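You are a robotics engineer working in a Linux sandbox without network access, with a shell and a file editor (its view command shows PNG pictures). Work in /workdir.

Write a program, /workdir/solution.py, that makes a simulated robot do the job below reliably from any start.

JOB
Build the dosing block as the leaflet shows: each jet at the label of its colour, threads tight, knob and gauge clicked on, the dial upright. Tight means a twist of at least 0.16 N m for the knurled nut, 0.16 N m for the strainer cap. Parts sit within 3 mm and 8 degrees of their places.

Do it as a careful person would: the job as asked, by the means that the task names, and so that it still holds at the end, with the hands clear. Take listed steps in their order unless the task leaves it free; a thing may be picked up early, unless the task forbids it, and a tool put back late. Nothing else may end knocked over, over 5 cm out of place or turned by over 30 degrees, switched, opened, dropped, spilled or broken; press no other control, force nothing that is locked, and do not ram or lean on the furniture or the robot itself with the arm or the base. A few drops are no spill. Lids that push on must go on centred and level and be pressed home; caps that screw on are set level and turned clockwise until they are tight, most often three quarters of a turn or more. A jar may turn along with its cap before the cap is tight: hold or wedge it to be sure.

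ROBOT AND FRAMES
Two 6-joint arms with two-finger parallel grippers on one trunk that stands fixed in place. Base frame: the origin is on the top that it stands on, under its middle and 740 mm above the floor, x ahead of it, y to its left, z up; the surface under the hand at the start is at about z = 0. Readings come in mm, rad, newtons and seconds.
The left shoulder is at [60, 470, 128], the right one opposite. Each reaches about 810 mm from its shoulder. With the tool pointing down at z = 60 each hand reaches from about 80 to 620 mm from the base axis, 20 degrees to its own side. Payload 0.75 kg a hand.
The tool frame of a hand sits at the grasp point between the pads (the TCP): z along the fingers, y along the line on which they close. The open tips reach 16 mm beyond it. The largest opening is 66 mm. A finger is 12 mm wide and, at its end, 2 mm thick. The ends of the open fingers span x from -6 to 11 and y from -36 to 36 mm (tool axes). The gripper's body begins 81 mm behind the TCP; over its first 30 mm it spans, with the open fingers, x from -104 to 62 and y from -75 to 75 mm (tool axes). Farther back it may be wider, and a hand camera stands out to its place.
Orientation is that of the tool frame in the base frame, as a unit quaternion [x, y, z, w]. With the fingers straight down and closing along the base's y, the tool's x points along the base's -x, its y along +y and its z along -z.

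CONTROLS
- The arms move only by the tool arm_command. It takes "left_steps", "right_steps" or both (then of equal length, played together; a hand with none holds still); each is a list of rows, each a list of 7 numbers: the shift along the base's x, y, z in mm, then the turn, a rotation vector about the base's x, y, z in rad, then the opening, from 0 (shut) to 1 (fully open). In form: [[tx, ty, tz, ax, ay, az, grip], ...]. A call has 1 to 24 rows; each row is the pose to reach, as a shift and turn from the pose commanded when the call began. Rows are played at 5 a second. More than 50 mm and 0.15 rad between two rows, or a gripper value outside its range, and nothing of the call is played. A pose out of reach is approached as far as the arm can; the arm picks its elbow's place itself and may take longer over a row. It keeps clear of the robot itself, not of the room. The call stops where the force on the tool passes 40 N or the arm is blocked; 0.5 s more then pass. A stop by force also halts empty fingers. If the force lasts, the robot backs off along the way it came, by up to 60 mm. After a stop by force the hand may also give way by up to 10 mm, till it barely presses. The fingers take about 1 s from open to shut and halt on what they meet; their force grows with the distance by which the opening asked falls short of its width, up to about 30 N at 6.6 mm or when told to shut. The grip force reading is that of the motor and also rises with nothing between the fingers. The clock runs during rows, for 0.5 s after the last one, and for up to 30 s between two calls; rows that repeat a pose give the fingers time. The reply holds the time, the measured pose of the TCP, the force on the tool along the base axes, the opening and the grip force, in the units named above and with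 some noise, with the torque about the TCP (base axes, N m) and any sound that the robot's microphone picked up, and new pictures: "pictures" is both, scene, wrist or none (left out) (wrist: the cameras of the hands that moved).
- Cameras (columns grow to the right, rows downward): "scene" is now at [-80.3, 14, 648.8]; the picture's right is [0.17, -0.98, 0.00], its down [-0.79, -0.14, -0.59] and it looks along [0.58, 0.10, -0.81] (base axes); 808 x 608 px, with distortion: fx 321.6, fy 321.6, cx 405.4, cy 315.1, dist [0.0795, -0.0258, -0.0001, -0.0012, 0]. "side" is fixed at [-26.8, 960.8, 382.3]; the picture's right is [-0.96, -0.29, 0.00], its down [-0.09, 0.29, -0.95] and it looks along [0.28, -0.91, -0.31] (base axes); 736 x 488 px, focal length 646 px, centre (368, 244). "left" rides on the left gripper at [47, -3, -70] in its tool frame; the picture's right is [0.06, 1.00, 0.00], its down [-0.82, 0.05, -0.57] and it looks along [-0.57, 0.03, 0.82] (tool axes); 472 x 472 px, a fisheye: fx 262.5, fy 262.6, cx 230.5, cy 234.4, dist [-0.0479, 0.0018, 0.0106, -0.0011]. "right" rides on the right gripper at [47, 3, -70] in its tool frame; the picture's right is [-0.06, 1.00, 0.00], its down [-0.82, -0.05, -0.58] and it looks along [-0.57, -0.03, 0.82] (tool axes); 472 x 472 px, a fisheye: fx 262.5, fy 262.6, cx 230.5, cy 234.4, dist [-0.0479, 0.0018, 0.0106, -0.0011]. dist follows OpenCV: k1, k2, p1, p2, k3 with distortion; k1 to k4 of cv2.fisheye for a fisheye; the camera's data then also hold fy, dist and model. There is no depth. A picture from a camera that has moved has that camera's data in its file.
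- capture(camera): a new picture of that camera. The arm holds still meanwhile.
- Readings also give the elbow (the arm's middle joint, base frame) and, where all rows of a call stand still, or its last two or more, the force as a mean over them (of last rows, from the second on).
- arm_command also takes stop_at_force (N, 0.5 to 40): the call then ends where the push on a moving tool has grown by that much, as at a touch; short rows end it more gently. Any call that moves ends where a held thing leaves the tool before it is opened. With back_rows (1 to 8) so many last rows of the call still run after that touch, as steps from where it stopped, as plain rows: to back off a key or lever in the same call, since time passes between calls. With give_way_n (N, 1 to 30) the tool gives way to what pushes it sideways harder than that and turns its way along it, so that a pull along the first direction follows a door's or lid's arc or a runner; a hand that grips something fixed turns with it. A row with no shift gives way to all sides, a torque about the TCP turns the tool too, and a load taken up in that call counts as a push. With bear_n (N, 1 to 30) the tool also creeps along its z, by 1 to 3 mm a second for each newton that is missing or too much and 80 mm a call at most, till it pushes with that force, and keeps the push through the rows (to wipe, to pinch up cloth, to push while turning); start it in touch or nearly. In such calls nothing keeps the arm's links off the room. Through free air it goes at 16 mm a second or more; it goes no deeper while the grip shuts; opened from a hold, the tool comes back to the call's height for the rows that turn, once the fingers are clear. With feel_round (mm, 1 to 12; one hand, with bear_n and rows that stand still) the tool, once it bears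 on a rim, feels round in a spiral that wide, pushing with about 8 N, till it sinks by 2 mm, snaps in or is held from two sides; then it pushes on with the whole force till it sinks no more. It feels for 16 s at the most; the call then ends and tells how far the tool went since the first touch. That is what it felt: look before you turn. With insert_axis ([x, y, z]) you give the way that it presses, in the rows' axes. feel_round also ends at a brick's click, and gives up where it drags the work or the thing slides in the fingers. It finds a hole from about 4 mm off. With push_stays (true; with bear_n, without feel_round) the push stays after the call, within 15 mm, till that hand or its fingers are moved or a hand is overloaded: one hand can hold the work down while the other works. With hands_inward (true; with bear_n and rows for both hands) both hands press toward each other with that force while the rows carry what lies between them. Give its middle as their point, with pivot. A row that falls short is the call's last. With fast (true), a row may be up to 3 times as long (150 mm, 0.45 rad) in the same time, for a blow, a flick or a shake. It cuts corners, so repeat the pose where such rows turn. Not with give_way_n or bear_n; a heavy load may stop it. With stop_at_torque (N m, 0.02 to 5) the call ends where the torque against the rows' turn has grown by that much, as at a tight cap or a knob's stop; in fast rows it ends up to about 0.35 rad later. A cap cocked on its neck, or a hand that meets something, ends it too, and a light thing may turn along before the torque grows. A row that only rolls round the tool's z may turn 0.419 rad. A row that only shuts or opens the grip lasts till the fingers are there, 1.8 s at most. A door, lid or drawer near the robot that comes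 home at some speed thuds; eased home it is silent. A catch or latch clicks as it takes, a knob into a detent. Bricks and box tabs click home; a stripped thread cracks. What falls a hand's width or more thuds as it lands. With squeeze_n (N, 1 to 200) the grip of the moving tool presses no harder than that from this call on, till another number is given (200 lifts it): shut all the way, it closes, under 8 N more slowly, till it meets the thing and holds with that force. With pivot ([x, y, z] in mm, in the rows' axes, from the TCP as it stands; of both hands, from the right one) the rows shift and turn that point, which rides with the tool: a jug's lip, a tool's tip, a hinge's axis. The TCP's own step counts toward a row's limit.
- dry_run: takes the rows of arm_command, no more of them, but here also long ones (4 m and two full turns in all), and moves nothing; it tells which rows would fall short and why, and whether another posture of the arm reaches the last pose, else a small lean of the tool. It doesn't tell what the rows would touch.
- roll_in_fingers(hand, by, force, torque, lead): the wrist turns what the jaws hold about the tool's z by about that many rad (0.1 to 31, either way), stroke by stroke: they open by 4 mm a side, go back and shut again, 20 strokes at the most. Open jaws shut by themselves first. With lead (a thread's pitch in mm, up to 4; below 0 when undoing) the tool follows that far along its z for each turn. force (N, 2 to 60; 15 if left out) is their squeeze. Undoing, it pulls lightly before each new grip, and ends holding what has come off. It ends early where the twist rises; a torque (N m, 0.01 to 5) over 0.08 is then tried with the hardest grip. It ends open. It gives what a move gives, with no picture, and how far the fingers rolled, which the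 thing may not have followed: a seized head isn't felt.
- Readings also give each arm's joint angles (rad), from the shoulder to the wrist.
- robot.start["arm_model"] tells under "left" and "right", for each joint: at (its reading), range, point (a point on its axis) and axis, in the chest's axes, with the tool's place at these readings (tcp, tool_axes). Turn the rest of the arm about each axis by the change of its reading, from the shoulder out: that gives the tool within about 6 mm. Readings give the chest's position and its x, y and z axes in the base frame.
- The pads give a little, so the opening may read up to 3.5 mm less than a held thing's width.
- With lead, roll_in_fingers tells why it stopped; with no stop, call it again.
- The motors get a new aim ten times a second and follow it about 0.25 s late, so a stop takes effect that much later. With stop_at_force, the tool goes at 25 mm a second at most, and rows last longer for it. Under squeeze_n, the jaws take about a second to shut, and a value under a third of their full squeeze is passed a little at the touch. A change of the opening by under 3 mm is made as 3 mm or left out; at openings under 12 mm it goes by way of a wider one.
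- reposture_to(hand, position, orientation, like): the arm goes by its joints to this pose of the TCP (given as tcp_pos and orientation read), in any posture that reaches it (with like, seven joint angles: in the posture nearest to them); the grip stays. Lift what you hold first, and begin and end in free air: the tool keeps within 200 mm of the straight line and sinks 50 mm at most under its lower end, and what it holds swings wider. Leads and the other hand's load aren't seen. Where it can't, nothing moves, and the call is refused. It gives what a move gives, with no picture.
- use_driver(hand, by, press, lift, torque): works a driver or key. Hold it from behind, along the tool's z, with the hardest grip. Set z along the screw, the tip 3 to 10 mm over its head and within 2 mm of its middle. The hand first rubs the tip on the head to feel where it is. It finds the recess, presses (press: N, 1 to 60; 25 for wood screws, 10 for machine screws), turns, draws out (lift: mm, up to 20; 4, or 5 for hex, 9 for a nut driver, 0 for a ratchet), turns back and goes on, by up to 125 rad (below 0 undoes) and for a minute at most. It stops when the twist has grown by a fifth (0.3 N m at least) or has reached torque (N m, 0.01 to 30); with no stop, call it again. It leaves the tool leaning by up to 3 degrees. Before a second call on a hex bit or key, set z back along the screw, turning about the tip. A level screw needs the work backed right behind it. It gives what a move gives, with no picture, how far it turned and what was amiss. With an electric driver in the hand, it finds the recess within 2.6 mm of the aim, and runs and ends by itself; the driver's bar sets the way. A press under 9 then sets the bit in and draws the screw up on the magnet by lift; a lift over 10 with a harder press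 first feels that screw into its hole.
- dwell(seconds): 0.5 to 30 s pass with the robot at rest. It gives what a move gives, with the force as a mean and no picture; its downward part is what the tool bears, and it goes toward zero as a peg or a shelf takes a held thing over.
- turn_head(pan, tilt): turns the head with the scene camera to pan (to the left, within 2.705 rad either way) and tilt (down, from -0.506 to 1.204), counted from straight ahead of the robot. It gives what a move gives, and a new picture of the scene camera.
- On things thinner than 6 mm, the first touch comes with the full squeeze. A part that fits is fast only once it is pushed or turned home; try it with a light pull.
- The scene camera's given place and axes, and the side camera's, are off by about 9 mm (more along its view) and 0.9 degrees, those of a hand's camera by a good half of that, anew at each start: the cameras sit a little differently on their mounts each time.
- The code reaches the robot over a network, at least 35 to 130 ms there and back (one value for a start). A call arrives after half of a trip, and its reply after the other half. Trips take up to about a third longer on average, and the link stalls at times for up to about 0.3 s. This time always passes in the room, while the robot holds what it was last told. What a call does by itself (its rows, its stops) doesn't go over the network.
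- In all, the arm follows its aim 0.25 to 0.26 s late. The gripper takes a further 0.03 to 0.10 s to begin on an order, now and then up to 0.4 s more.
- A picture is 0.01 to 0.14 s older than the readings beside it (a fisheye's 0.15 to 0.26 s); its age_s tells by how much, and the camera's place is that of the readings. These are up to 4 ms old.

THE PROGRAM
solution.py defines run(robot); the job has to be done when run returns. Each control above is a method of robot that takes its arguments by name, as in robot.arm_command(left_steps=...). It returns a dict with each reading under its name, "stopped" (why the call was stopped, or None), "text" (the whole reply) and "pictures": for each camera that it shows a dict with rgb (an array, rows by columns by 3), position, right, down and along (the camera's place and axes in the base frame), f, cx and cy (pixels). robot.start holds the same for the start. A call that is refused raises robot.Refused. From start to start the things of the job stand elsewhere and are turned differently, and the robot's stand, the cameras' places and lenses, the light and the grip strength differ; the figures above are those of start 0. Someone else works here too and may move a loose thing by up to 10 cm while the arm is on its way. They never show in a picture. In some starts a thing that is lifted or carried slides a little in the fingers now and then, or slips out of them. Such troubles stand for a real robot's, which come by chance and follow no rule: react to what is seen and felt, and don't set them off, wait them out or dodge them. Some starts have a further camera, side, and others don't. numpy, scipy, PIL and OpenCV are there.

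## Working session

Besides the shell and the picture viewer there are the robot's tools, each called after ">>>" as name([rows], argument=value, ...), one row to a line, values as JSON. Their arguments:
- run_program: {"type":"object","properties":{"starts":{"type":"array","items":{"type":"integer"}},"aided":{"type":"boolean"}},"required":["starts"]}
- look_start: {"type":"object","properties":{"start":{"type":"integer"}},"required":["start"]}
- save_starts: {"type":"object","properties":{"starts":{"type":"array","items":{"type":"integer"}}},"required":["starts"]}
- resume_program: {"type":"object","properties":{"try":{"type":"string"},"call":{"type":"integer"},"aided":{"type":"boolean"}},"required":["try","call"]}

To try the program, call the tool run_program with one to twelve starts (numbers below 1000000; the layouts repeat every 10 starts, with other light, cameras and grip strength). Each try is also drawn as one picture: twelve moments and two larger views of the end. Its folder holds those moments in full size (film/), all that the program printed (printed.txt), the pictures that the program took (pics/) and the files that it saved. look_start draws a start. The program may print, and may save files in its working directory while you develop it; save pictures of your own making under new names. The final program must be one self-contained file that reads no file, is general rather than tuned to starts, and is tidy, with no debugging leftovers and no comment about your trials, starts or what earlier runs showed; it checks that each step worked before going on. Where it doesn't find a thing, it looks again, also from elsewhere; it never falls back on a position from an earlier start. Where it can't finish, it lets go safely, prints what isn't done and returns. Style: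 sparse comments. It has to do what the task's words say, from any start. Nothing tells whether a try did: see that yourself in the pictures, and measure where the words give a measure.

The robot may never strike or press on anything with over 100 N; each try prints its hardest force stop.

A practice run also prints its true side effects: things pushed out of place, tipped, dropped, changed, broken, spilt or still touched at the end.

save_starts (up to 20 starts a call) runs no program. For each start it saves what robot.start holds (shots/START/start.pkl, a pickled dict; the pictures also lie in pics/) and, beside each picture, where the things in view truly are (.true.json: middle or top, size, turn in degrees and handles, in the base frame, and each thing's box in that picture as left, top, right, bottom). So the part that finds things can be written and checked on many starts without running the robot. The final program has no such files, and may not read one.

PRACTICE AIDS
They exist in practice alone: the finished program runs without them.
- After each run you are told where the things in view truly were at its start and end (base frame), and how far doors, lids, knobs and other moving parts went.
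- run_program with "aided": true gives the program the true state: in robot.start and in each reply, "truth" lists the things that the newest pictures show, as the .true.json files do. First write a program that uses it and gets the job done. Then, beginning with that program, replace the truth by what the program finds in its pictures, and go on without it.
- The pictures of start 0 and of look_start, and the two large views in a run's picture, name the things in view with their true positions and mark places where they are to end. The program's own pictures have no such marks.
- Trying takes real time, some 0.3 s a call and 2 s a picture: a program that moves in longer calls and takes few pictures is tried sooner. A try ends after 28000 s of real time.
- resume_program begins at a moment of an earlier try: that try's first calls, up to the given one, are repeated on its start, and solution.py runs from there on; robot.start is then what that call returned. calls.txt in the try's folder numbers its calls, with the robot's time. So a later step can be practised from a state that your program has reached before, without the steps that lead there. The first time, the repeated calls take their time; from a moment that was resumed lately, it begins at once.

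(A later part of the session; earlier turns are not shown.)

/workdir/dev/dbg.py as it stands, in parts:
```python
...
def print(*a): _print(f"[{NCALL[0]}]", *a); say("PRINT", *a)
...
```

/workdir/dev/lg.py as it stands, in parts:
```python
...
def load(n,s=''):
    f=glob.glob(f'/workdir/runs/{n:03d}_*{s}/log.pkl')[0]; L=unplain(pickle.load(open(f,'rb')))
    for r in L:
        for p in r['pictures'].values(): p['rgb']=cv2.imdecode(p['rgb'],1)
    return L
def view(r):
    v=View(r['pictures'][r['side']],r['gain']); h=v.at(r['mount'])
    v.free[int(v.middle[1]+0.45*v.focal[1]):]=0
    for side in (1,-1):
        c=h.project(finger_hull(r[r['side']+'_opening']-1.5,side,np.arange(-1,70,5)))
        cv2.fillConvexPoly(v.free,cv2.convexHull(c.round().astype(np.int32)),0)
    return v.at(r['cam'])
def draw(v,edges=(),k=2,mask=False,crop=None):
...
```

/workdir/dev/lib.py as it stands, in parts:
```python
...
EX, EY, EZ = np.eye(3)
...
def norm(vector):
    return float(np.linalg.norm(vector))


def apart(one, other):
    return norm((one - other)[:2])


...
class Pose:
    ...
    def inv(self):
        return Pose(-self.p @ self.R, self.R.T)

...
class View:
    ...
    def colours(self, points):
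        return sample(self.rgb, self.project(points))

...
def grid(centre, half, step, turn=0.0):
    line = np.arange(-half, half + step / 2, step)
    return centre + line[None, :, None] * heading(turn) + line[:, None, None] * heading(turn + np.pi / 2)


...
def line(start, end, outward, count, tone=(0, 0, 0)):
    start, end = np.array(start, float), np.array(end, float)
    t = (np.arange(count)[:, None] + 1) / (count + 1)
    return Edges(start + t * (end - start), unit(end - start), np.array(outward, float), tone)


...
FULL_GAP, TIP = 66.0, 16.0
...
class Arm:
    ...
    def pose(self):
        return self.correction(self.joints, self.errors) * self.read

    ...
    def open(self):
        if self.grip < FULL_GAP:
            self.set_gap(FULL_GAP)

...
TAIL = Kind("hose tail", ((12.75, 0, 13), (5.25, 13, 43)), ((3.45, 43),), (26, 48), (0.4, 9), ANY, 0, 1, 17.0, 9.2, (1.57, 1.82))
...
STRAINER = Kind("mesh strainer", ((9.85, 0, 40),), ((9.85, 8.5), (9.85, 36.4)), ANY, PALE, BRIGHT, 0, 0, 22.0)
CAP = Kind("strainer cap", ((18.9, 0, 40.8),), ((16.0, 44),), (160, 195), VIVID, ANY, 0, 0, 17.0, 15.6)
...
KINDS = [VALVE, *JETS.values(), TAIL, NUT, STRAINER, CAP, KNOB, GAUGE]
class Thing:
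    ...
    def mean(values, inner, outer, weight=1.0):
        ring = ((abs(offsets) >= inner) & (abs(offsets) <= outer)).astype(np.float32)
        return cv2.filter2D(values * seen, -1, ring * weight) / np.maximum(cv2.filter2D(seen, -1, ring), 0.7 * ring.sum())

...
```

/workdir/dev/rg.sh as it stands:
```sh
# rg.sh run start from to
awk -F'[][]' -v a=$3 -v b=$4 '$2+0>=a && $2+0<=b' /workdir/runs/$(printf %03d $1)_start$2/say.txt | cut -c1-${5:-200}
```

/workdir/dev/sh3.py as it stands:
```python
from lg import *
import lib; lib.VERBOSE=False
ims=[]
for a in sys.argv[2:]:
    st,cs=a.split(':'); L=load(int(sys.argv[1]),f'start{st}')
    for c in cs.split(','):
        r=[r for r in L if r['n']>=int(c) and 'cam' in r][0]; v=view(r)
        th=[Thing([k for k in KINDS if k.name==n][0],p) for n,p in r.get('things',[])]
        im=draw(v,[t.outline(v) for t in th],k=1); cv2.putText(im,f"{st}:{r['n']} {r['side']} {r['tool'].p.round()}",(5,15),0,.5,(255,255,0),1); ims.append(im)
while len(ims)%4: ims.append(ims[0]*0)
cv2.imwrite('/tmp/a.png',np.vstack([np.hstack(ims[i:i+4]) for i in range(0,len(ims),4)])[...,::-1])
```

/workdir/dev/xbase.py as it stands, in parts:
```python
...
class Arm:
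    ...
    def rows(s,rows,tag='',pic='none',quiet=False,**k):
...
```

```bash
cd /workdir/dev; bash rg.sh 21 27 155 170; bash rg.sh 21 28 238 250; bash rg.sh 21 29 350 366; cat > t3.py <<'E'
from lg import *
L=load(21,'start29')
for r in L:
    if r['n'] in (424,426,427,428,440): print(r['n'],r['left_tcp_pos'],r['left_joint angles'],np.round(r['args'].get('left_steps',[[0]])[-1],2),r['left_ft_force'], r['text'][:330] if r['n'] in(427,) else '')
print(L[0]['arm_model']['left']['range'])
L=load(21,'start27')
for r in L:
    if 238<=r['n']<=244: print(r['n'],r['left_tcp_pos'],r['left_joint angles'],len(r['args'].get('left_steps',[[0]])),np.round(r['args'].get('left_steps',[[0]])[-1],2),r['left_ft_force'])
E
python t3.py; python sh3.py 21 27:160,170,175,239 28:243,248,254,282
```

```text
[159]  observed [('green jet', 330, 287, 13, 0.98, 0.0), ('red jet', 304, 347, 13, 0.81, 0.0), ('hose tail', 255, 288, 27, 0.66, 0.0)]
[159] seen green jet [329.99 286.83   4.51] 2.3 0.98 0.01
[165] gripped 16.5 [ 2.96  0.22 24.69] short -0.31
[170] held [0.66, 0.8, 0.34, 0.32] [ 1.4  -0.05 18.21] moved [ -1.56  -0.05  -6.48  -0.01 -21.88  -0.  ] axis [ 22.92  -0.01 -52.52]
[170] spot [180.    93.39   1.  ] [0. 0. 1.] -1.15
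[238]  observed [('red jet', 279, 397, 12, 0.91, 0.0), ('hose tail', 193, 341, 25, 0.83, 0.0), ('hose tail', 228, 469, 23, 0.78, 0.0)]
[238] seen red jet [279.23 397.32   3.45] 0.96 0.93 0.0
[244] gripped 16.5 [ 2.72  0.21 25.5 ] short 0.5
[249] held [0.69, 0.8, 0.38, 0.43] [ 1.21 -0.3  19.59] moved [ -1.51  -0.3   -5.91  -0.11 -16.86   0.  ] axis [ 17.71  -0.11 -54.49]
[249] spot [167.5   97.43   1.  ] [0. 0. 1.] -1.11
[350] SHORT
[351] SHORT
[352] SHORT
[353] SHORT
[354] SHORT
[355] SHORT
[356] SHORT
[357] SHORT
[358] SHORT
[359] SHORT
[360] SHORT
[361] SHORT
[362] SHORT
[363] SHORT
[364] SHORT
[365] SHORT
[366] SHORT
424 [189.2, 457.5, 97.0] [0.026, -0.707, 0.0, 2.613, 0.049, 1.258, 0.005] [0. 0. 0. 0. 0. 0. 1.] [1.1, -0.5, 3.1] 
426 [190.1, 455.4, 57.7] [0.045, -0.618, 0.0, 2.712, 0.051, 1.068, 0.016] [  1.45  -3.01 -39.65   0.     0.    -0.     0.28] [0.1, 0.6, 3.5] 
427 [191.4, 455.5, 47.7] [0.044, -0.581, 0.0, 2.731, 0.052, 1.014, 0.009] [  1.5    0.91 -14.59   0.     0.     0.     0.28] [0.6, -1.3, 5.1] time_s: 551.4
left_tcp_pos: [191.4, 455.5, 47.7]
left_orientation: [0.003, 1.0, -0.022, -0.011]
left_ft_force: [0.6, -1.3, 5.1]
left_wrist_torque: [0.07, 0.23, -0.05]
left_opening: 18.9
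left_grip_force: 0.0
left_joint angles: [0.044, -0.581, 0.0, 2.731, 0.052, 1.014, 0.009]
left_elbow: [-55.0, 475.0, 411.0]
left hand out of reac
428 [191.3, 455.5, 47.6] [0.044, -0.581, 0.0, 2.731, 0.052, 1.014, 0.009] [ 0.63  1.35 -8.11  0.    0.    0.01  0.28] [-0.2, 0.2, 4.0] 
440 [190.6, 455.5, 46.7] [0.042, -0.581, 0.0, 2.735, 0.052, 1.012, 0.009] [ 1.23  1.31 -6.23  0.    0.    0.    0.28] [-1.4, -0.3, 3.3] 
[[-3.05433, 3.05433], [-1.81514, 1.22173], [0.0, 0.0], [0.03491, 3.10669], [-3.05433, 3.05433], [-1.8326, 2.19911], [-3.05433, 3.05433]]
238 [284.8, 491.7, 54.5] [-0.649, 0.161, 0.0, 2.311, 0.649, 1.395, -2.662] 2 [ -3.4    3.74 -55.32  -0.     0.    -0.02   1.  ] [3.0, 0.1, 15.5]
239 [279.7, 492.9, 46.1] [-0.651, 0.178, 0.0, 2.32, 0.627, 1.372, -2.616] 2 [0. 0. 0. 0. 0. 0. 1.] [1.7, 0.6, 3.6]
240 [279.4, 492.7, 45.6] [-0.651, 0.18, 0.0, 2.32, 0.627, 1.37, -2.616] 3 [0.   0.   0.   0.   0.   0.   0.48] [-0.5, 0.7, 2.5]
241 [277.7, 492.4, 28.8] [-0.654, 0.232, 0.0, 2.332, 0.635, 1.323, -2.66] 2 [ -2.21  -1.66 -19.15   0.     0.01  -0.     0.48] [0.2, 2.7, 12.6]
242 [278.3, 492.1, 28.1] [-0.66, 0.237, 0.0, 2.335, 0.644, 1.323, -2.679] 1 [-0.19 -1.91 -8.06  0.    0.01 -0.    0.48] [-6.8, 6.8, 35.4]
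243 [278.3, 491.9, 28.5] [-0.661, 0.239, 0.0, 2.335, 0.646, 1.326, -2.688] 1 [-0.75 -1.79 -7.58  0.01  0.02 -0.    0.48] [-1.5, 0.8, 5.9]
244 [286.0, 490.9, 169.8] [-0.639, -0.093, 0.0, 2.145, 0.644, 1.745, -2.344] 5 [  7.65  -2.23 147.9   -0.     0.    -0.     0.48] [-0.8, 1.1, -4.6]
```

View /tmp/a.png

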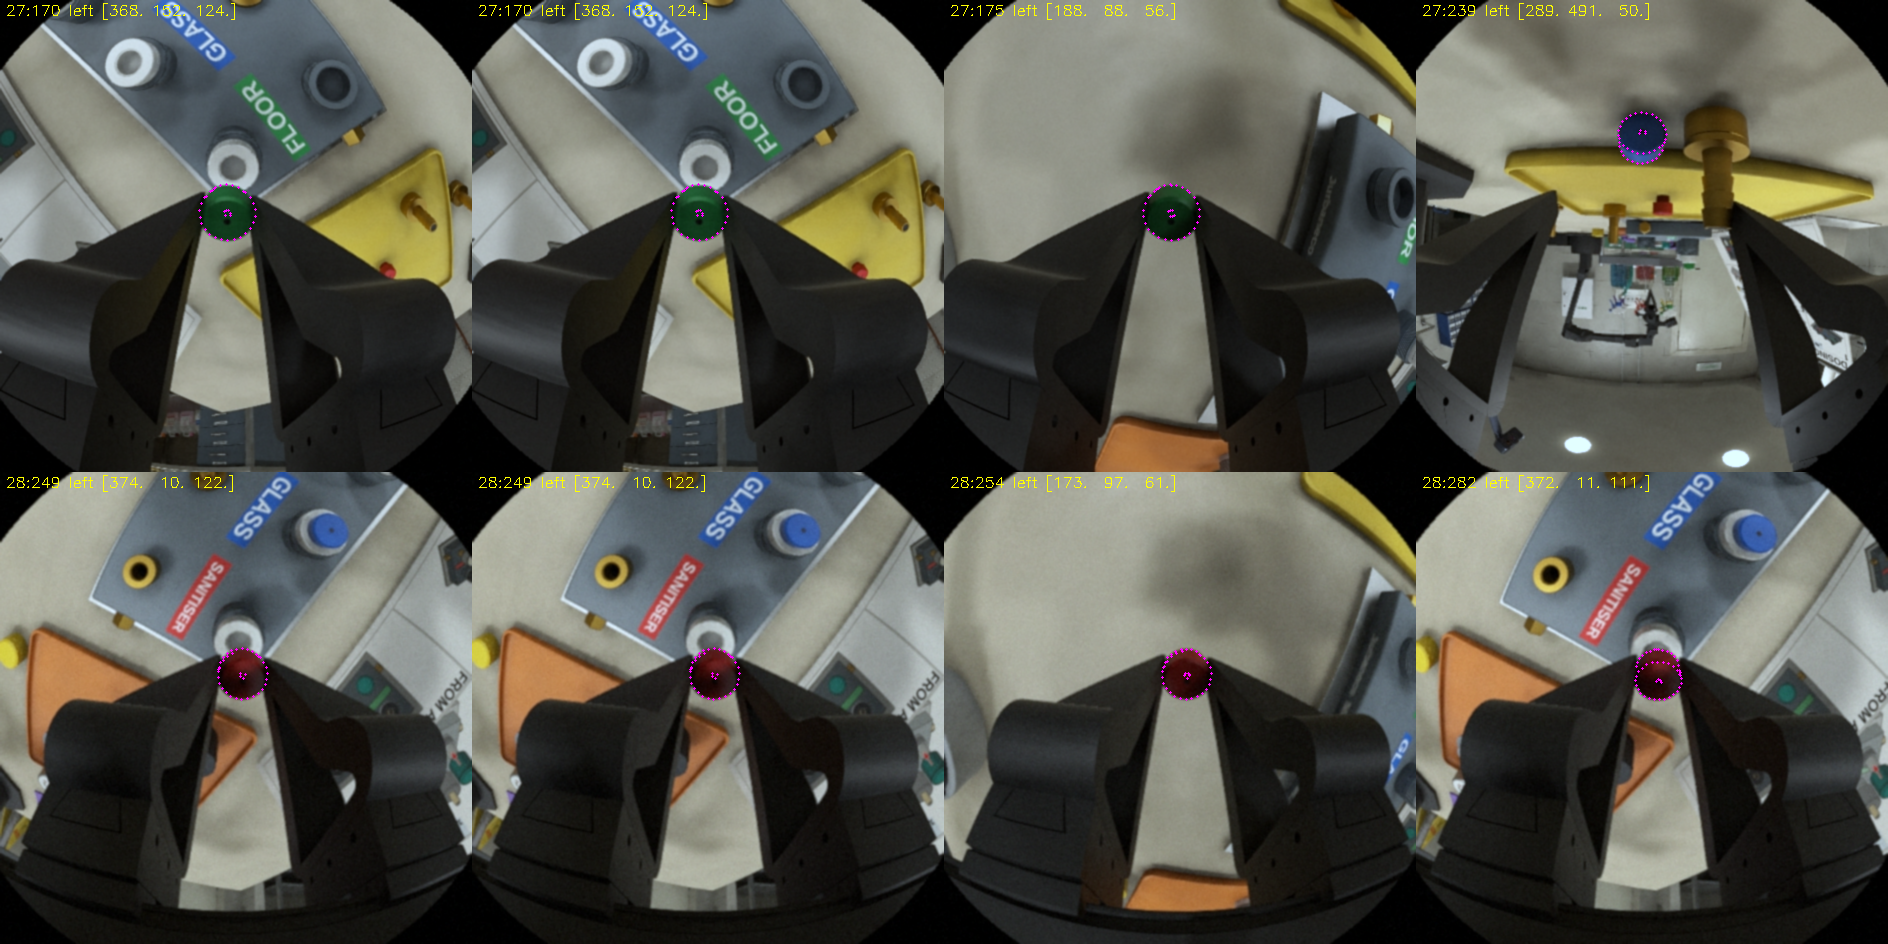

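```bash
cd /workdir/dev; cat > t3.py <<'E'
from lg import *
L=load(21,'start29')
print([r['text'][r['text'].index('left hand out'):][:500] for r in L if r['n']==427])
for st in range(20,30):
    L=load(21,f'start{st}')
    out=[]; prev=None
    for r in L:
        if r.get('heard') and 'snap' not in r['heard']: out.append(('heard',r['n'],r['heard']))
        if r.get('stopped') and 'torque' not in r['stopped']: out.append(('stop',r['n'],r['stopped'][:110]))
        if 'cam' in r and r.get('things') and r[r['side']+'_opening']<50 and r['args']['%s_steps'%r['side']][0][6]==0:
            n,p=r['things'][0]; k=[k for k in KINDS if k.name==n][0]; m=Thing(k,p).middle
            T=[t for t in r['truth'] if t['name']==n and norm(np.array(t['centre'])-m)<40]
            if T: 
                d=np.array(T[0]['centre'])-m; out.append((n,r['n'],d,T[0].get('tilt',0),round(p.tilt*57.3)))
    D=np.array([o[2] for o in out if len(o)==5]); med=np.median(D,0)
    print(st,'median',med,'sd',D.std(0))
    for o in out:
        if len(o)==3 or norm(o[2]-med)>4 or abs(o[3]-o[4])>6: print('    ',*o)
E
python t3.py | awk '!s[$1$3$4$5$6$7$8$9$10]++ || /median/' | cut -c1-520
```

```text
["left hand out of reach, approached as far as the arm can: row 2 (row 2: the arm would meet the robot's body; short by 5.0 mm and 0.0 rad)\nright_tcp_pos: [314.5, -475.8, 234.5]\nright_orientation: [-0.017, 1.0, -0.012, -0.01]\nright_ft_force: [0.0, -0.1, 0.4]\nright_wrist_torque: [0.02, -0.02, 0.0]\nright_opening: 65.9\nright_grip_force: 0.1\nright_joint angles: [-0.002, -0.332, 0.0, 1.892, -0.026, 1.602, -0.04]\nright_elbow: [19.1, -470.2, 430.9]\nleft joints allow a turn about the tool's z of: [0.175, "]
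20 median [ 9.8  -0.95 -0.49] sd [1.57 0.97 0.95]
     mesh strainer 820 [ 6.03  0.98 -2.16] 1 6
21 median [ 5.77  5.08 -0.13] sd [0.99 1.93 1.26]
     mesh strainer 870 [ 4.65 -3.6   4.41] 1 16
22 median [6.75 4.89 0.08] sd [0.54 0.86 0.74]
     stop 960 stopped in row 4 (left hand): it sank and bears again, or is held from two sides; the commanded pose is now th
23 median [-4.35  6.16 -0.18] sd [0.75 1.25 1.22]
     stop 1030 stopped in row 1 (right hand): the held thing left the tool; the commanded pose is now the measured one
     stop 1072 stopped in row 20 (right hand): the arm was blocked; the commanded pose is now the measured one
24 median [ 0.88 -2.99 -0.31] sd [0.78 0.73 0.95]
25 median [-1.45  2.33  0.14] sd [0.49 0.47 1.08]
26 median [ 2.54 -5.85 -0.01] sd [0.8  1.27 0.65]
27 median [ 3.63  6.26 -0.48] sd [0.76 1.41 1.68]
     green jet 170 [ 3.86  8.16 -5.76] 1 22
     green jet 175 [ 3.08  4.62 -5.21] 23 0
     stop 243 stopped in row 1 (left hand): the force on the tool passed its limit at 50 N (the readings are from after the 
28 median [2.16 5.11 0.32] sd [0.81 0.92 1.88]
     red jet 249 [ 4.23  4.7  -3.87] 1 17
     red jet 254 [ 2.32  4.12 -3.97] 17 1
29 median [-9.58 -6.17  0.58] sd [0.68 1.22 0.58]
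```

```bash
cd /workdir/dev; bash rg.sh 21 23 1020 1075 170; bash rg.sh 21 22 945 962 300; cat > t3.py <<'E'
from lg import *
L=load(21,'start23')
for r in L:
    if 1027<=r['n']<=1032 or 1071<=r['n']<=1072: print(r['n'],r['right_tcp_pos'],r['right_opening'],r['right_joint angles'],len(r['args'].get('right_steps',[[0]])),np.round(r['args'].get('right_steps',[[0]])[-1],2),r['right_ft_force'],r.get('heard'))
E
python t3.py; python sh3.py 21 23:1022,1033,1040,1070 25:1374,1379 28:1346 21:870
```

```text
[1022]  observed [('gauge', 262, -224, 24, 0.71, 0.0)]
[1022] seen gauge [ 261.48 -224.73    5.72] 1.73 0.7 -38.1
[1028] gripped 44.6 [ 3.17 -0.4  37.44] short 0.44
[1029] spot [142.5  67.5   1. ] [0. 0. 1.] -1.26
[1030] STOPPED stopped in row 1 (right hand): the held thing left the tool; the commanded pose is now the measured one
[1030] PRINT attempt 1: the right arm was stopped on its way
[1036]  observed []
[1038]  observed []
[1041]  observed []
[1045]  observed []
[1047]  observed []
[1049]  observed []
[1051]  observed []
[1053]  observed []
[1055]  observed []
[1057]  observed [('flow knob', 174, -26, 12, 0.83, 0.0)]
[1059]  observed []
[1063]  observed []
[1065]  observed []
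[1067]  observed []
[1069]  observed []
[1071]  observed [('flow knob', 176, -27, 13, 0.81, 0.0)]
[1072] STOPPED stopped in row 20 (right hand): the arm was blocked; the commanded pose is now the measured one
[1072] PRINT attempt 2: the right arm was stopped on its way
[1074]  observed []
[959] foot [0.88 1.22 4.26] True drag 3.3
[960] STOPPED stopped in row 4 (left hand): it sank and bears again, or is held from two sides; the commanded pose is now the measured one
[960] felt 0.17 time_s: 1315.6
[960] checkpoint 13
1027 [262.5, -219.1, 44.2] 57.7 [0.874, 0.082, 0.0, 2.126, 0.035, 0.948, 0.049] 1 [ 0.46 -0.14 -1.2  -0.   -0.   -0.    0.88] [-0.4, -0.4, 3.1] None
1028 [262.9, -218.7, 43.9] 44.6 [0.876, 0.082, 0.0, 2.126, 0.031, 0.944, 0.052] 3 [0. 0. 0. 0. 0. 0. 0.] [0.9, 1.3, 5.5] None
1029 [262.7, -221.6, 78.0] 46.2 [0.871, 0.026, 0.0, 2.065, 0.026, 1.089, 0.054] 4 [ 1.14 -0.35 44.98 -0.   -0.    0.    0.  ] [-0.9, -0.5, -5.8] None
1030 [263.1, -221.7, 85.1] 0.0 [0.871, 0.014, 0.0, 2.053, 0.026, 1.11, 0.051] 4 [  2.86  -0.97 103.07   0.    -0.     0.     0.  ] [-0.2, -1.8, -0.4] None
1031 [263.1, -221.7, 85.2] 0.0 [0.871, 0.014, 0.0, 2.053, 0.026, 1.11, 0.051] 3 [0. 0. 0. 0. 0. 0. 0.] [-1.2, -0.2, -0.8] None
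1032 [263.2, -221.6, 85.2] 12.1 [0.871, 0.014, 0.0, 2.053, 0.026, 1.11, 0.051] 3 [0.   0.   0.   0.   0.   0.   0.18] [-1.7, -0.4, -0.6] None
1071 [265.1, -64.6, 183.3] 65.7 [1.089, 0.353, 0.0, 1.239, 0.033, 1.576, -0.047] 2 [0. 0. 0. 0. 0. 0. 1.] [5.7, 11.5, 2.8] None
1072 [421.2, -580.4, 202.4] 65.7 [-0.332, 0.058, 0.0, 1.587, 0.068, 1.489, -0.061] 20 [ 132.31 -581.2     7.77    0.     -0.01   -1.6     1.  ] [-4.7, 0.6, -2.2] None
```

View /tmp/a.png

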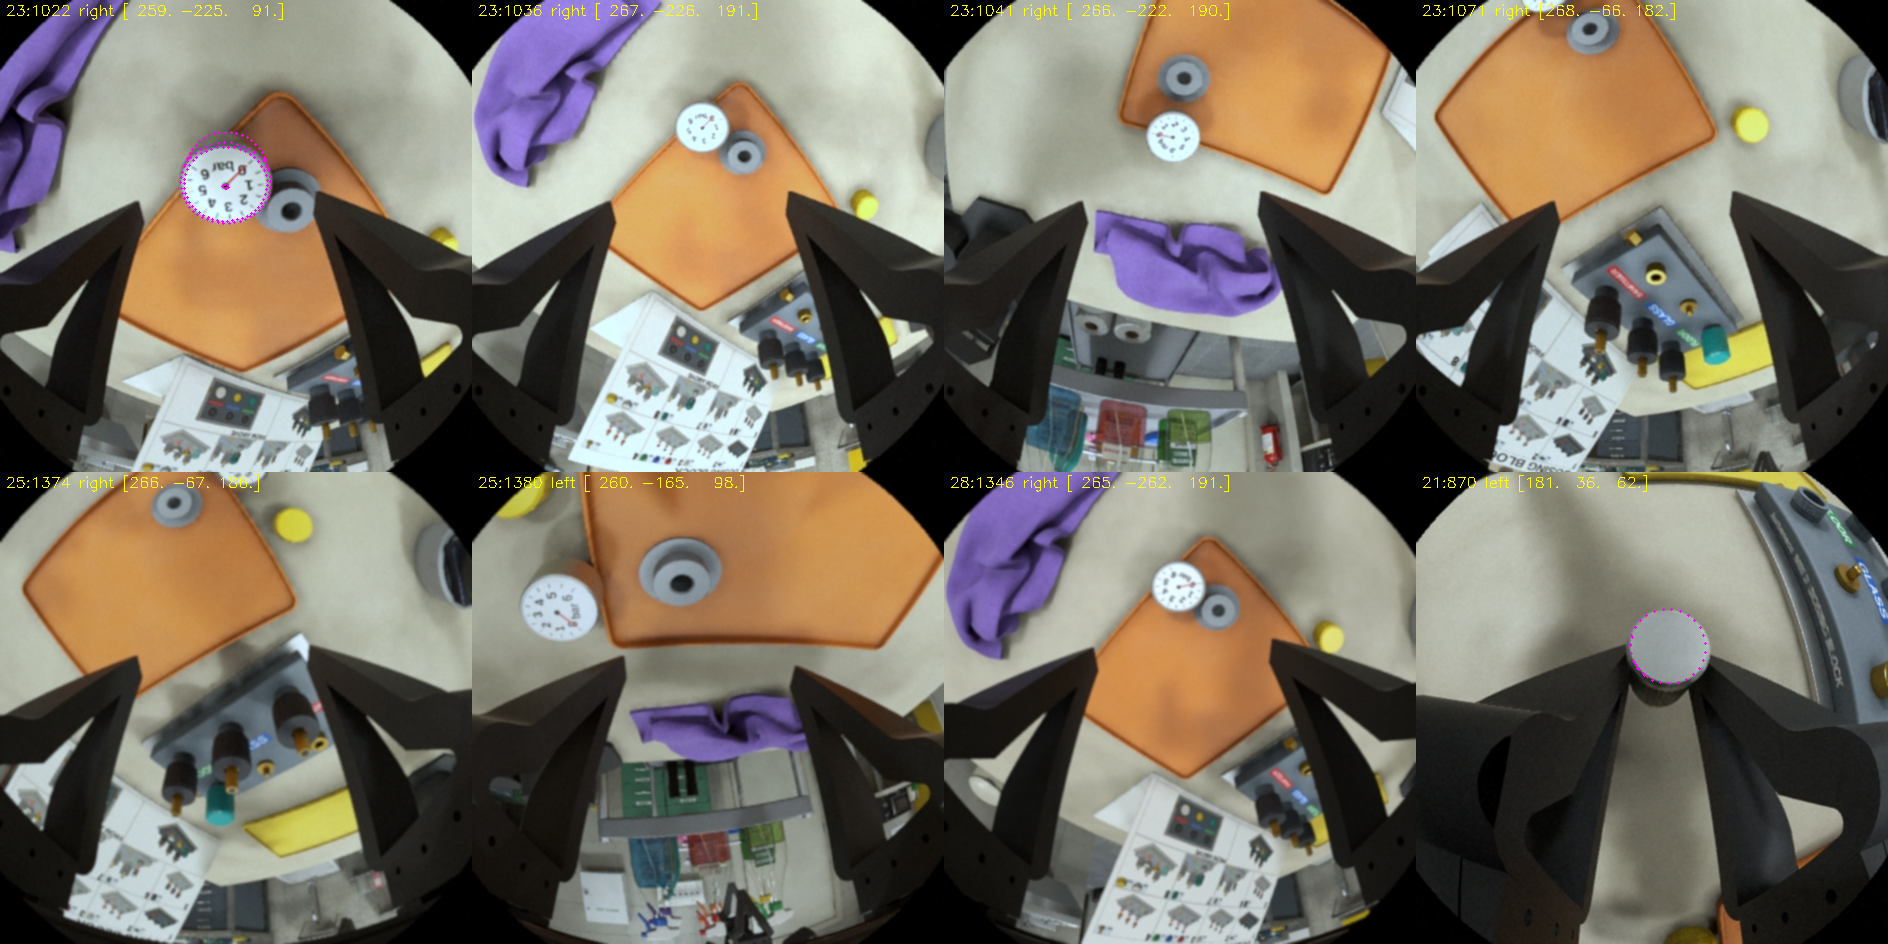

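```bash
cd /workdir; python - <<'E'
import json,glob
for s in range(20):
    o=[]
    for f in sorted(glob.glob(f'shots/{s}/**/*.true.json',recursive=True)):
        d=json.load(open(f)); d=d if isinstance(d,list) else d.get('things',d)
        o+=[{k:v for k,v in t.items() if k not in('box','handles','name')} for t in d if 'gauge' in t['name']]
    print(s,o[:1])
E
cd dev; cat > t3.py <<'E'
from lg import *
ims=[]
for st,cs,p in ((23,(879,881,1022,1036,1041),(262,-224,25)),(25,(1380,),(262,-170,25)),(28,(1346,),(252,-229,25)),(26,(1024,1021),(252,-215,25)),(22,(1085,),(129,-80,20))):
    L=load(21,f'start{st}')
    for c in cs:
        r=[r for r in L if r['n']==c][0]; v=view(r); K=3 if c in(1022,1380,1024,1085) else 4
        im=draw(v,k=K,crop=(np.array(p,float),180//K)); ims.append(im)
cv2.imwrite('/tmp/a.png',np.vstack([np.hstack(ims[:5]),np.hstack(ims[5:])])[...,::-1])
E
python t3.py
```

```text
0 []
1 []
2 []
3 []
4 []
5 []
6 []
7 []
8 []
9 []
10 []
11 []
12 []
13 []
14 []
15 []
16 []
17 []
18 []
19 []
```

View /tmp/a.png

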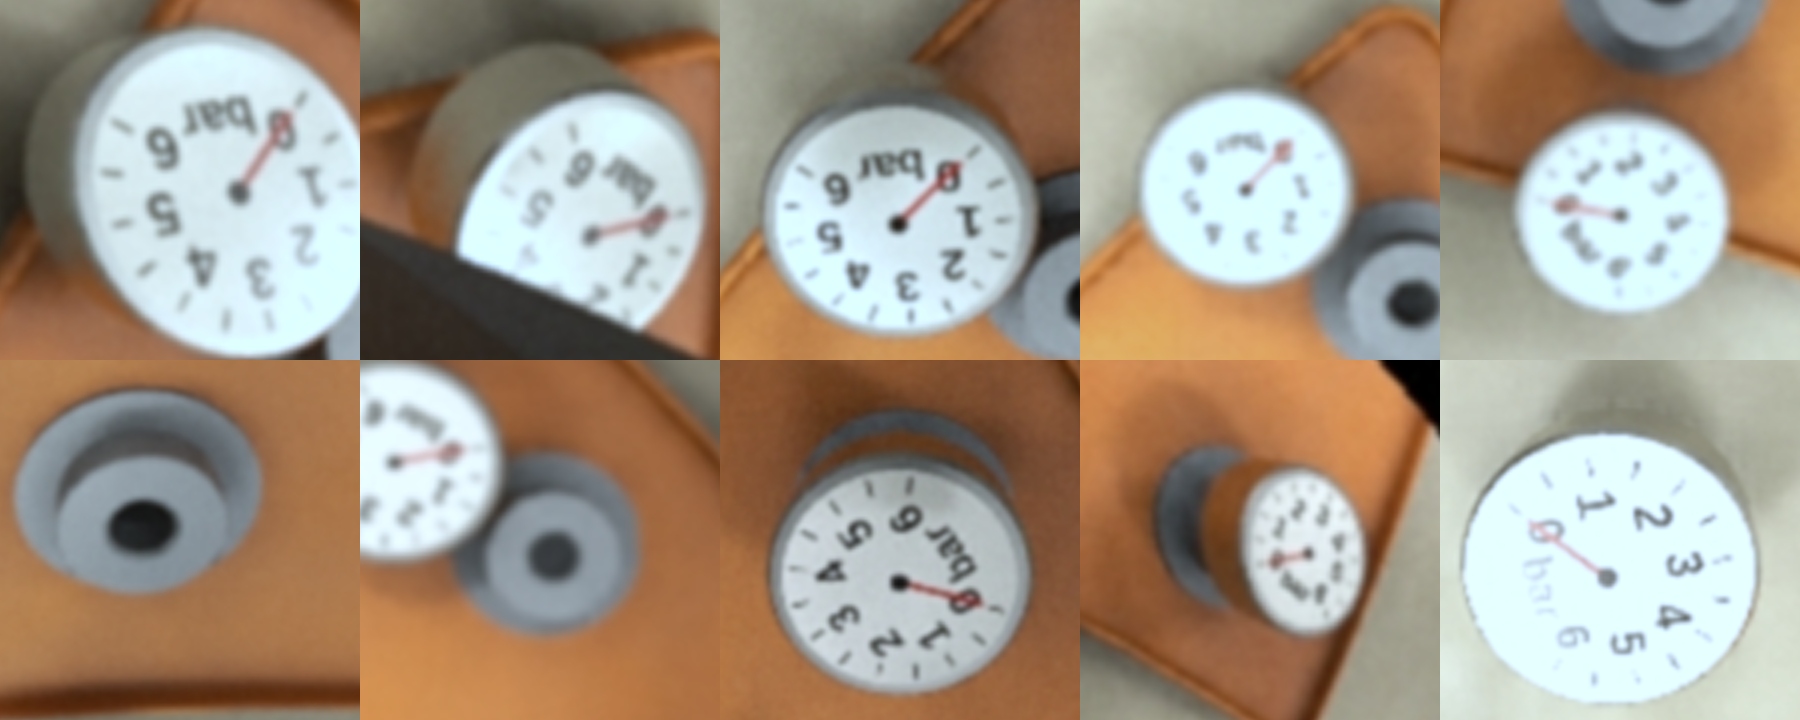

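```bash
cd /workdir/dev; grep -ah "gripped 4[0-9]" ../runs/021_*/say.txt | cut -c1-30 | tr '\n' ';'; echo; cat > t3.py <<'E'
from lg import *
import lib; lib.VERBOSE=False
ims=[]
for st in (20,21,24,27):
    L=load(21,f'start{st}')
    rs=[r for r in L if 'cam' in r and r.get('things') and r['things'][0][0]=='gauge']
    r=rs[-2]; v=view(r); p=r['things'][0][1]
    print(st,r['n'],norm(v.pose.p-p(38*EZ)))
    g=grid(np.array([0,0,38.]),24,0.1)[::-1]
    ims.append(v.colours(p(g)))
im=np.hstack(ims).clip(0,255).astype('u1').copy()
for k in range(0,481,50):
    cv2.line(im,(k+40,0),(k+40,480),(0,160,0),1) if k+40<481 else 0; cv2.line(im,(0,k+40),(480,k+40),(0,160,0),1)
cv2.imwrite('/tmp/a.png',im[...,::-1])
E
python t3.py
```

```text
[1020] gripped 44.7 [ 3.39  0.;[1054] gripped 44.8 [ 4.34  1.;[1075] gripped 44.5 [ 2.41  0.;[1107] gripped 44.6 [ 3.85  0.;[1037] gripped 44.8 [ 2.59  0.;[1028] gripped 44.6 [ 3.17 -0.;[1046] gripped 44.5 [ 3.74 -0.;[1080] gripped 44.5 [ 2.85  0.;[1141] gripped 44.7 [ 3.58 -0.;[1174] gripped 44.7 [ 4.16  0.;
20 1059 83.57052023635427
21 1112 71.99068801722048
24 1086 85.58640237937327
27 1179 81.85835187275948
```

View /tmp/a.png

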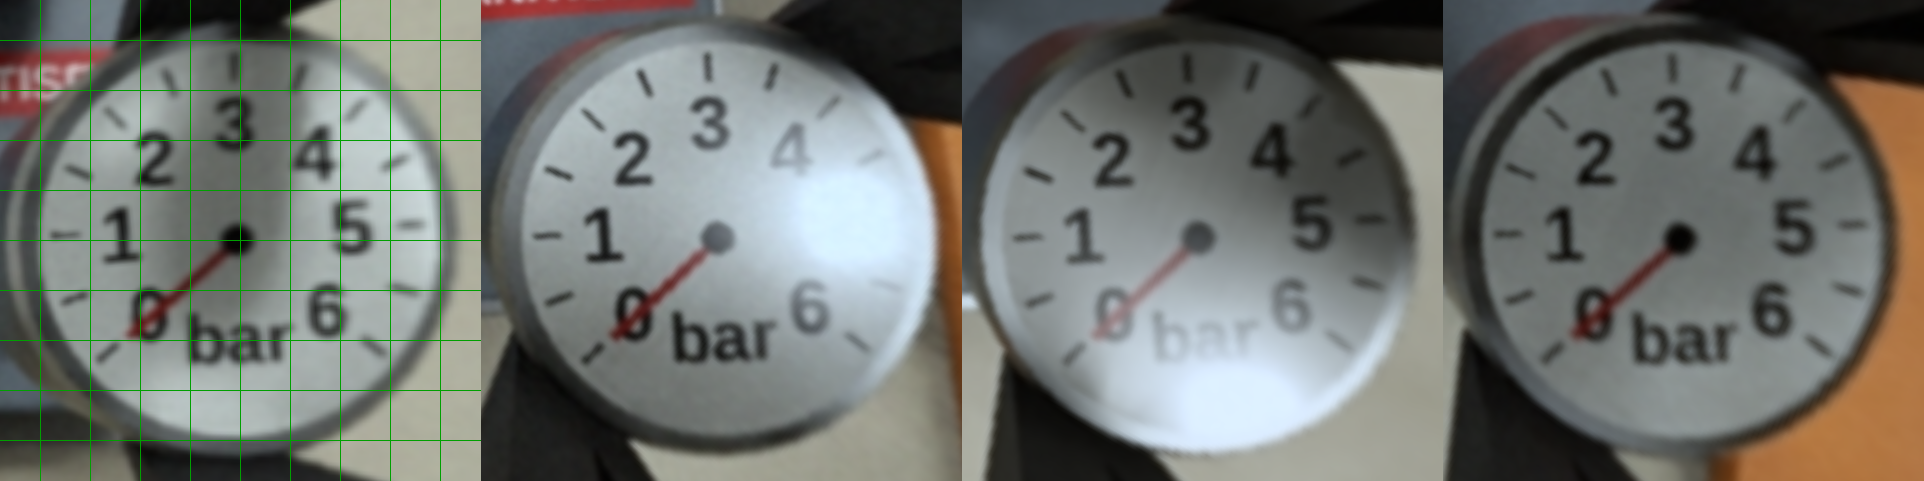

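```bash
cd /workdir/dev; cat > hs.py <<'E'
from lg import *
import re,collections
R=int(sys.argv[1]); S=collections.defaultdict(list)
for d in sorted(glob.glob(f'/workdir/runs/{R:03d}_*')):
    st=d.split('_')[-1]; L=load(R,st); last=None; rows=[]
    for r in L:
        if 'cam' in r and r.get('things'):
            n,p=r['things'][0]; k=[k for k in KINDS if k.name==n][0]; m=Thing(k,p).middle
            T=[t for t in r.get('truth',[]) if t['name']==n and norm(np.array(t['centre'])-m)<30]
            if T and r['args']['%s_steps'%r['side']][0][6]==0: rows.append((n,r['n'],r['tool'].inv()(np.array(T[0]['centre'],float))[2]-k.height/2*-1+0,T[0].get('tilt',0),k,np.array(T[0]['centre'])-m,r['tool'].tilt))
    med=np.median([x[5] for x in rows],0)
    for n,c,z,tl,k,e,tt in rows:
        dz=z-(k.tips+TIP)   # foot further out than planned
        if tt>3: 
            S[n].append((dz,(e-med)[2],tl))
            if abs(dz)>3.5 or 4<tl: print(st,n,c,round(dz,1),'tilt',tl,'err',(e-med))
for n,x in S.items(): print(n,len(x),np.mean(x,0),np.std(x,0))
E
python hs.py 21
```

```text
start21 knurled nut 680 -0.3 tilt 5 err [ 1.47  0.34 -0.78]
start21 mesh strainer 834 -10.2 tilt 90 err [ 1.12 -1.48 -0.94]
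start21 flow knob 1164 5.1 tilt 2 err [-1.48  1.88 -0.85]
start28 blue jet 206 -0.8 tilt 5 err [0.03 0.02 2.79]
start28 hose tail 387 3.8 tilt 1 err [1.35 1.25 0.  ]
start28 knurled nut 598 3.6 tilt 1 err [ 0.    0.64 -0.72]
start29 blue jet 215 1.5 tilt 5 err [-0.57  0.07  0.1 ]
check valve 30 [ 0.42 -0.01  0.73] [0.97 0.64 0.57]
green jet 11 [-0.38  0.5   1.36] [0.4  1.98 0.77]
blue jet 10 [0.35 0.95 2.6 ] [1.01 0.87 1.5 ]
red jet 11 [-0.57  0.91  1.36] [1.46 1.87 0.48]
hose tail 29 [0.93 0.25 0.93] [1.23 0.76 0.83]
knurled nut 54 [-0.73  0.01  1.15] [1.33 0.81 0.91]
mesh strainer 18 [-0.62 -0.7   6.83] [ 2.62  1.11 20.19]
strainer cap 18 [-0.8  -0.69  0.78] [1.15 0.6  0.42]
flow knob 8 [ 0.95 -0.74  1.  ] [2.22 0.5  0.71]
```

```bash
cd /workdir/dev; bash rg.sh 21 21 770 900 190 | grep -v -e nudge -e " turn"; echo;  bash rg.sh 21 25 130 142 190; bash rg.sh 21 25 928 945 190;  bash rg.sh 21 27 424 436 190
```

```text
[771] block 0.93 0.53 [ 0.12 -0.17  0.2  -0.26 -0.09 -0.  ]
[771] PLACED knurled nut 0.72 [-0.36  0.11  1.43  0.26 -0.72  0.  ]
[771] checkpoint 12
[777]  observed [('strainer cap', 334, -185, 29, 0.89, 0.0), ('mesh strainer', 328, -118, 21, 0.86, 3.1)]
[777] seen mesh strainer [ 327.41 -118.38   41.02] 179.19 0.91 180.01
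[780] leaned look 0.72 [-1.19 -1.22  1.66] 138.34
[787] gripped 18.4 [16.08  0.75 -7.58] short -0.28
[788] spot [147.68 123.18  10.85] [-0.26  0.97 -0.  ] 0.09
[792] held [0.82, 0.8, 0.88, 0.7] [ 17.6    0.31 -11.73] moved [ 1.52  0.31 -4.15  0.48  0.36 -0.  ] axis [-37.78  -0.36  43.08]
[792]  observed []
[808] put down [146.25 123.29  10.29] [-14.74  55.37  -0.13]
[814]  observed []
[814] PRINT attempt 1: the mesh strainer is not where it was seen
[818]  observed []
[820]  observed [('mesh strainer', 139, 144, 10, 0.86, 1.6)]
[822]  observed [('mesh strainer', 139, 144, 9, 0.76, 1.6)]
[822] seen mesh strainer [134.4  163.76   9.3 ] 89.87 0.76 13.74
[829] gripped 18.4 [22.65  0.75  7.92] short -0.24
[830] spot [172.68  97.69  10.85] [-0.26 -0.97 -0.  ] -0.25
[834] held [0.69, 0.63, 0.4, 0.51] [22.02  0.04  5.58] moved [-0.63  0.04 -2.34 -0.01  3.37 -0.  ] axis [-57.21   0.     3.21]
[834]  observed []
[850] put down [172.28  97.94  11.4 ] [-15.18 -55.25  -0.09]
[855]  observed [('mesh strainer', 168, 80, 9, 0.64, 1.6)]
[855] seen mesh strainer [173.5   99.2    8.37] 89.53 0.67 -14.5
[858] leaned look 0.7 [0.13 0.4  1.63] 44.07
[863] gripped 18.3 [-9.08 -0.37 22.65] short 0.2
[864] spot [180.   45.1   1. ] [0. 0. 1.] 1.16
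[867] SHORT
[870] held [0.61, 0.66, 0.69, 0.72] [-3.02  0.56 34.25] moved [ 6.06  0.56 11.6  -0.42 16.13 -0.  ] axis [ 26.31  -0.34 -50.9 ]
[870]  observed []
[893] put down [180.26  44.65  -5.31] [-0.17  0.08 57.3 ]
[897]  observed [('mesh strainer', 177, 34, 20, 0.78, 0.0)]
[897] seen mesh strainer [176.83  33.44  -0.1 ] 0.66 0.79 -0.0

[132] block 0.86 0.83 [0.14 0.25 0.26 0.45 0.02 0.03]
[132] PLACED check valve 0.94 [-0.19  0.21  0.86  0.96  0.36  0.  ]
[132] checkpoint 2
[136]  observed [('green jet', 331, 339, 11, 0.85, 0.0)]
[136] PRINT attempt 1: the check valve is not where it was seen
[139]  observed [('red jet', 295, 395, 12, 0.96, 0.0), ('green jet', 332, 339, 10, 0.92, 0.0), ('check valve', 425, 327, 18, 0.91, 0.0)]
[142]  observed [('check valve', 423, 328, 20, 0.96, 0.0)]
[142] seen check valve [423.59 328.29   6.82] 1.19 0.94 -0.0
[932] block 0.89 0.56 [ 0.05 -0.29 -0.19 -0.17 -0.12 -0.07]
[932] PLACED mesh strainer 0.69 [-1.56 -1.14 -0.16 -1.67  1.35 -0.01]
[932] checkpoint 13
[938]  observed []
[938] PRINT attempt 1: the strainer cap is not where it was seen
[941]  observed [('strainer cap', 290, -264, 21, 0.72, 0.0)]
[943]  observed [('strainer cap', 289, -264, 22, 0.62, 0.0)]
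[943] seen strainer cap [ 288.49 -263.89    0.26] 1.37 0.63 0.01
[426] block 0.88 1.0 [ 0.14 -0.06 -0.11  0.04 -0.22 -0.02]
[426] PLACED hose tail 0.72 [-0.53  0.24  1.18  0.37 -0.14 -0.  ]
[426] checkpoint 8
[430]  observed []
[430] PRINT attempt 1: the hose tail is not where it was seen
[434]  observed [('hose tail', 189, 313, 23, 0.8, 0.0)]
[434] seen hose tail [189.27 312.64   0.97] 0.23 0.79 0.0
```

```bash
cd /workdir/dev; cat > t3.py <<'E'
from lg import *
ims=[]
for st,cs,k in ((21,(777,780,814,820,822,855,858,897),STRAINER),(25,(938,943),CAP),(27,(430,434),TAIL)):
    L=load(21,f'start{st}')
    if st==21: print([(r['n'],t.get('tilt',0),t['centre']) for r in L if r['n'] in (777,814,855,897,1227) for t in r['truth'] if t['name']==k.name])
    for c in cs:
        r=[r for r in L if r['n']==c][0]; v=view(r); K=3
        p=min((np.array(t['centre'],float) for t in r['truth'] if t['name']==k.name),key=lambda p:apart(p,r['tool'].p))
        im=draw(v,k=K,crop=(p-[4,4,0],160//K)).copy(); cv2.putText(im,str(c),(5,15),0,.5,(255,0,0),1); ims.append(im)
cv2.imwrite('/tmp/a.png',np.vstack([np.hstack(ims[:6]),np.hstack(ims[6:])])[...,::-1])
E
python t3.py
```

```text
[(777, 0, [330.0, -115.0, 24.0]), (814, 91, [145.0, 147.0, 10.0]), (855, 91, [176.0, 82.0, 10.0]), (897, 0, [184.0, 37.0, 20.0]), (1227, 0, [346.0, 179.0, 58.0])]
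```

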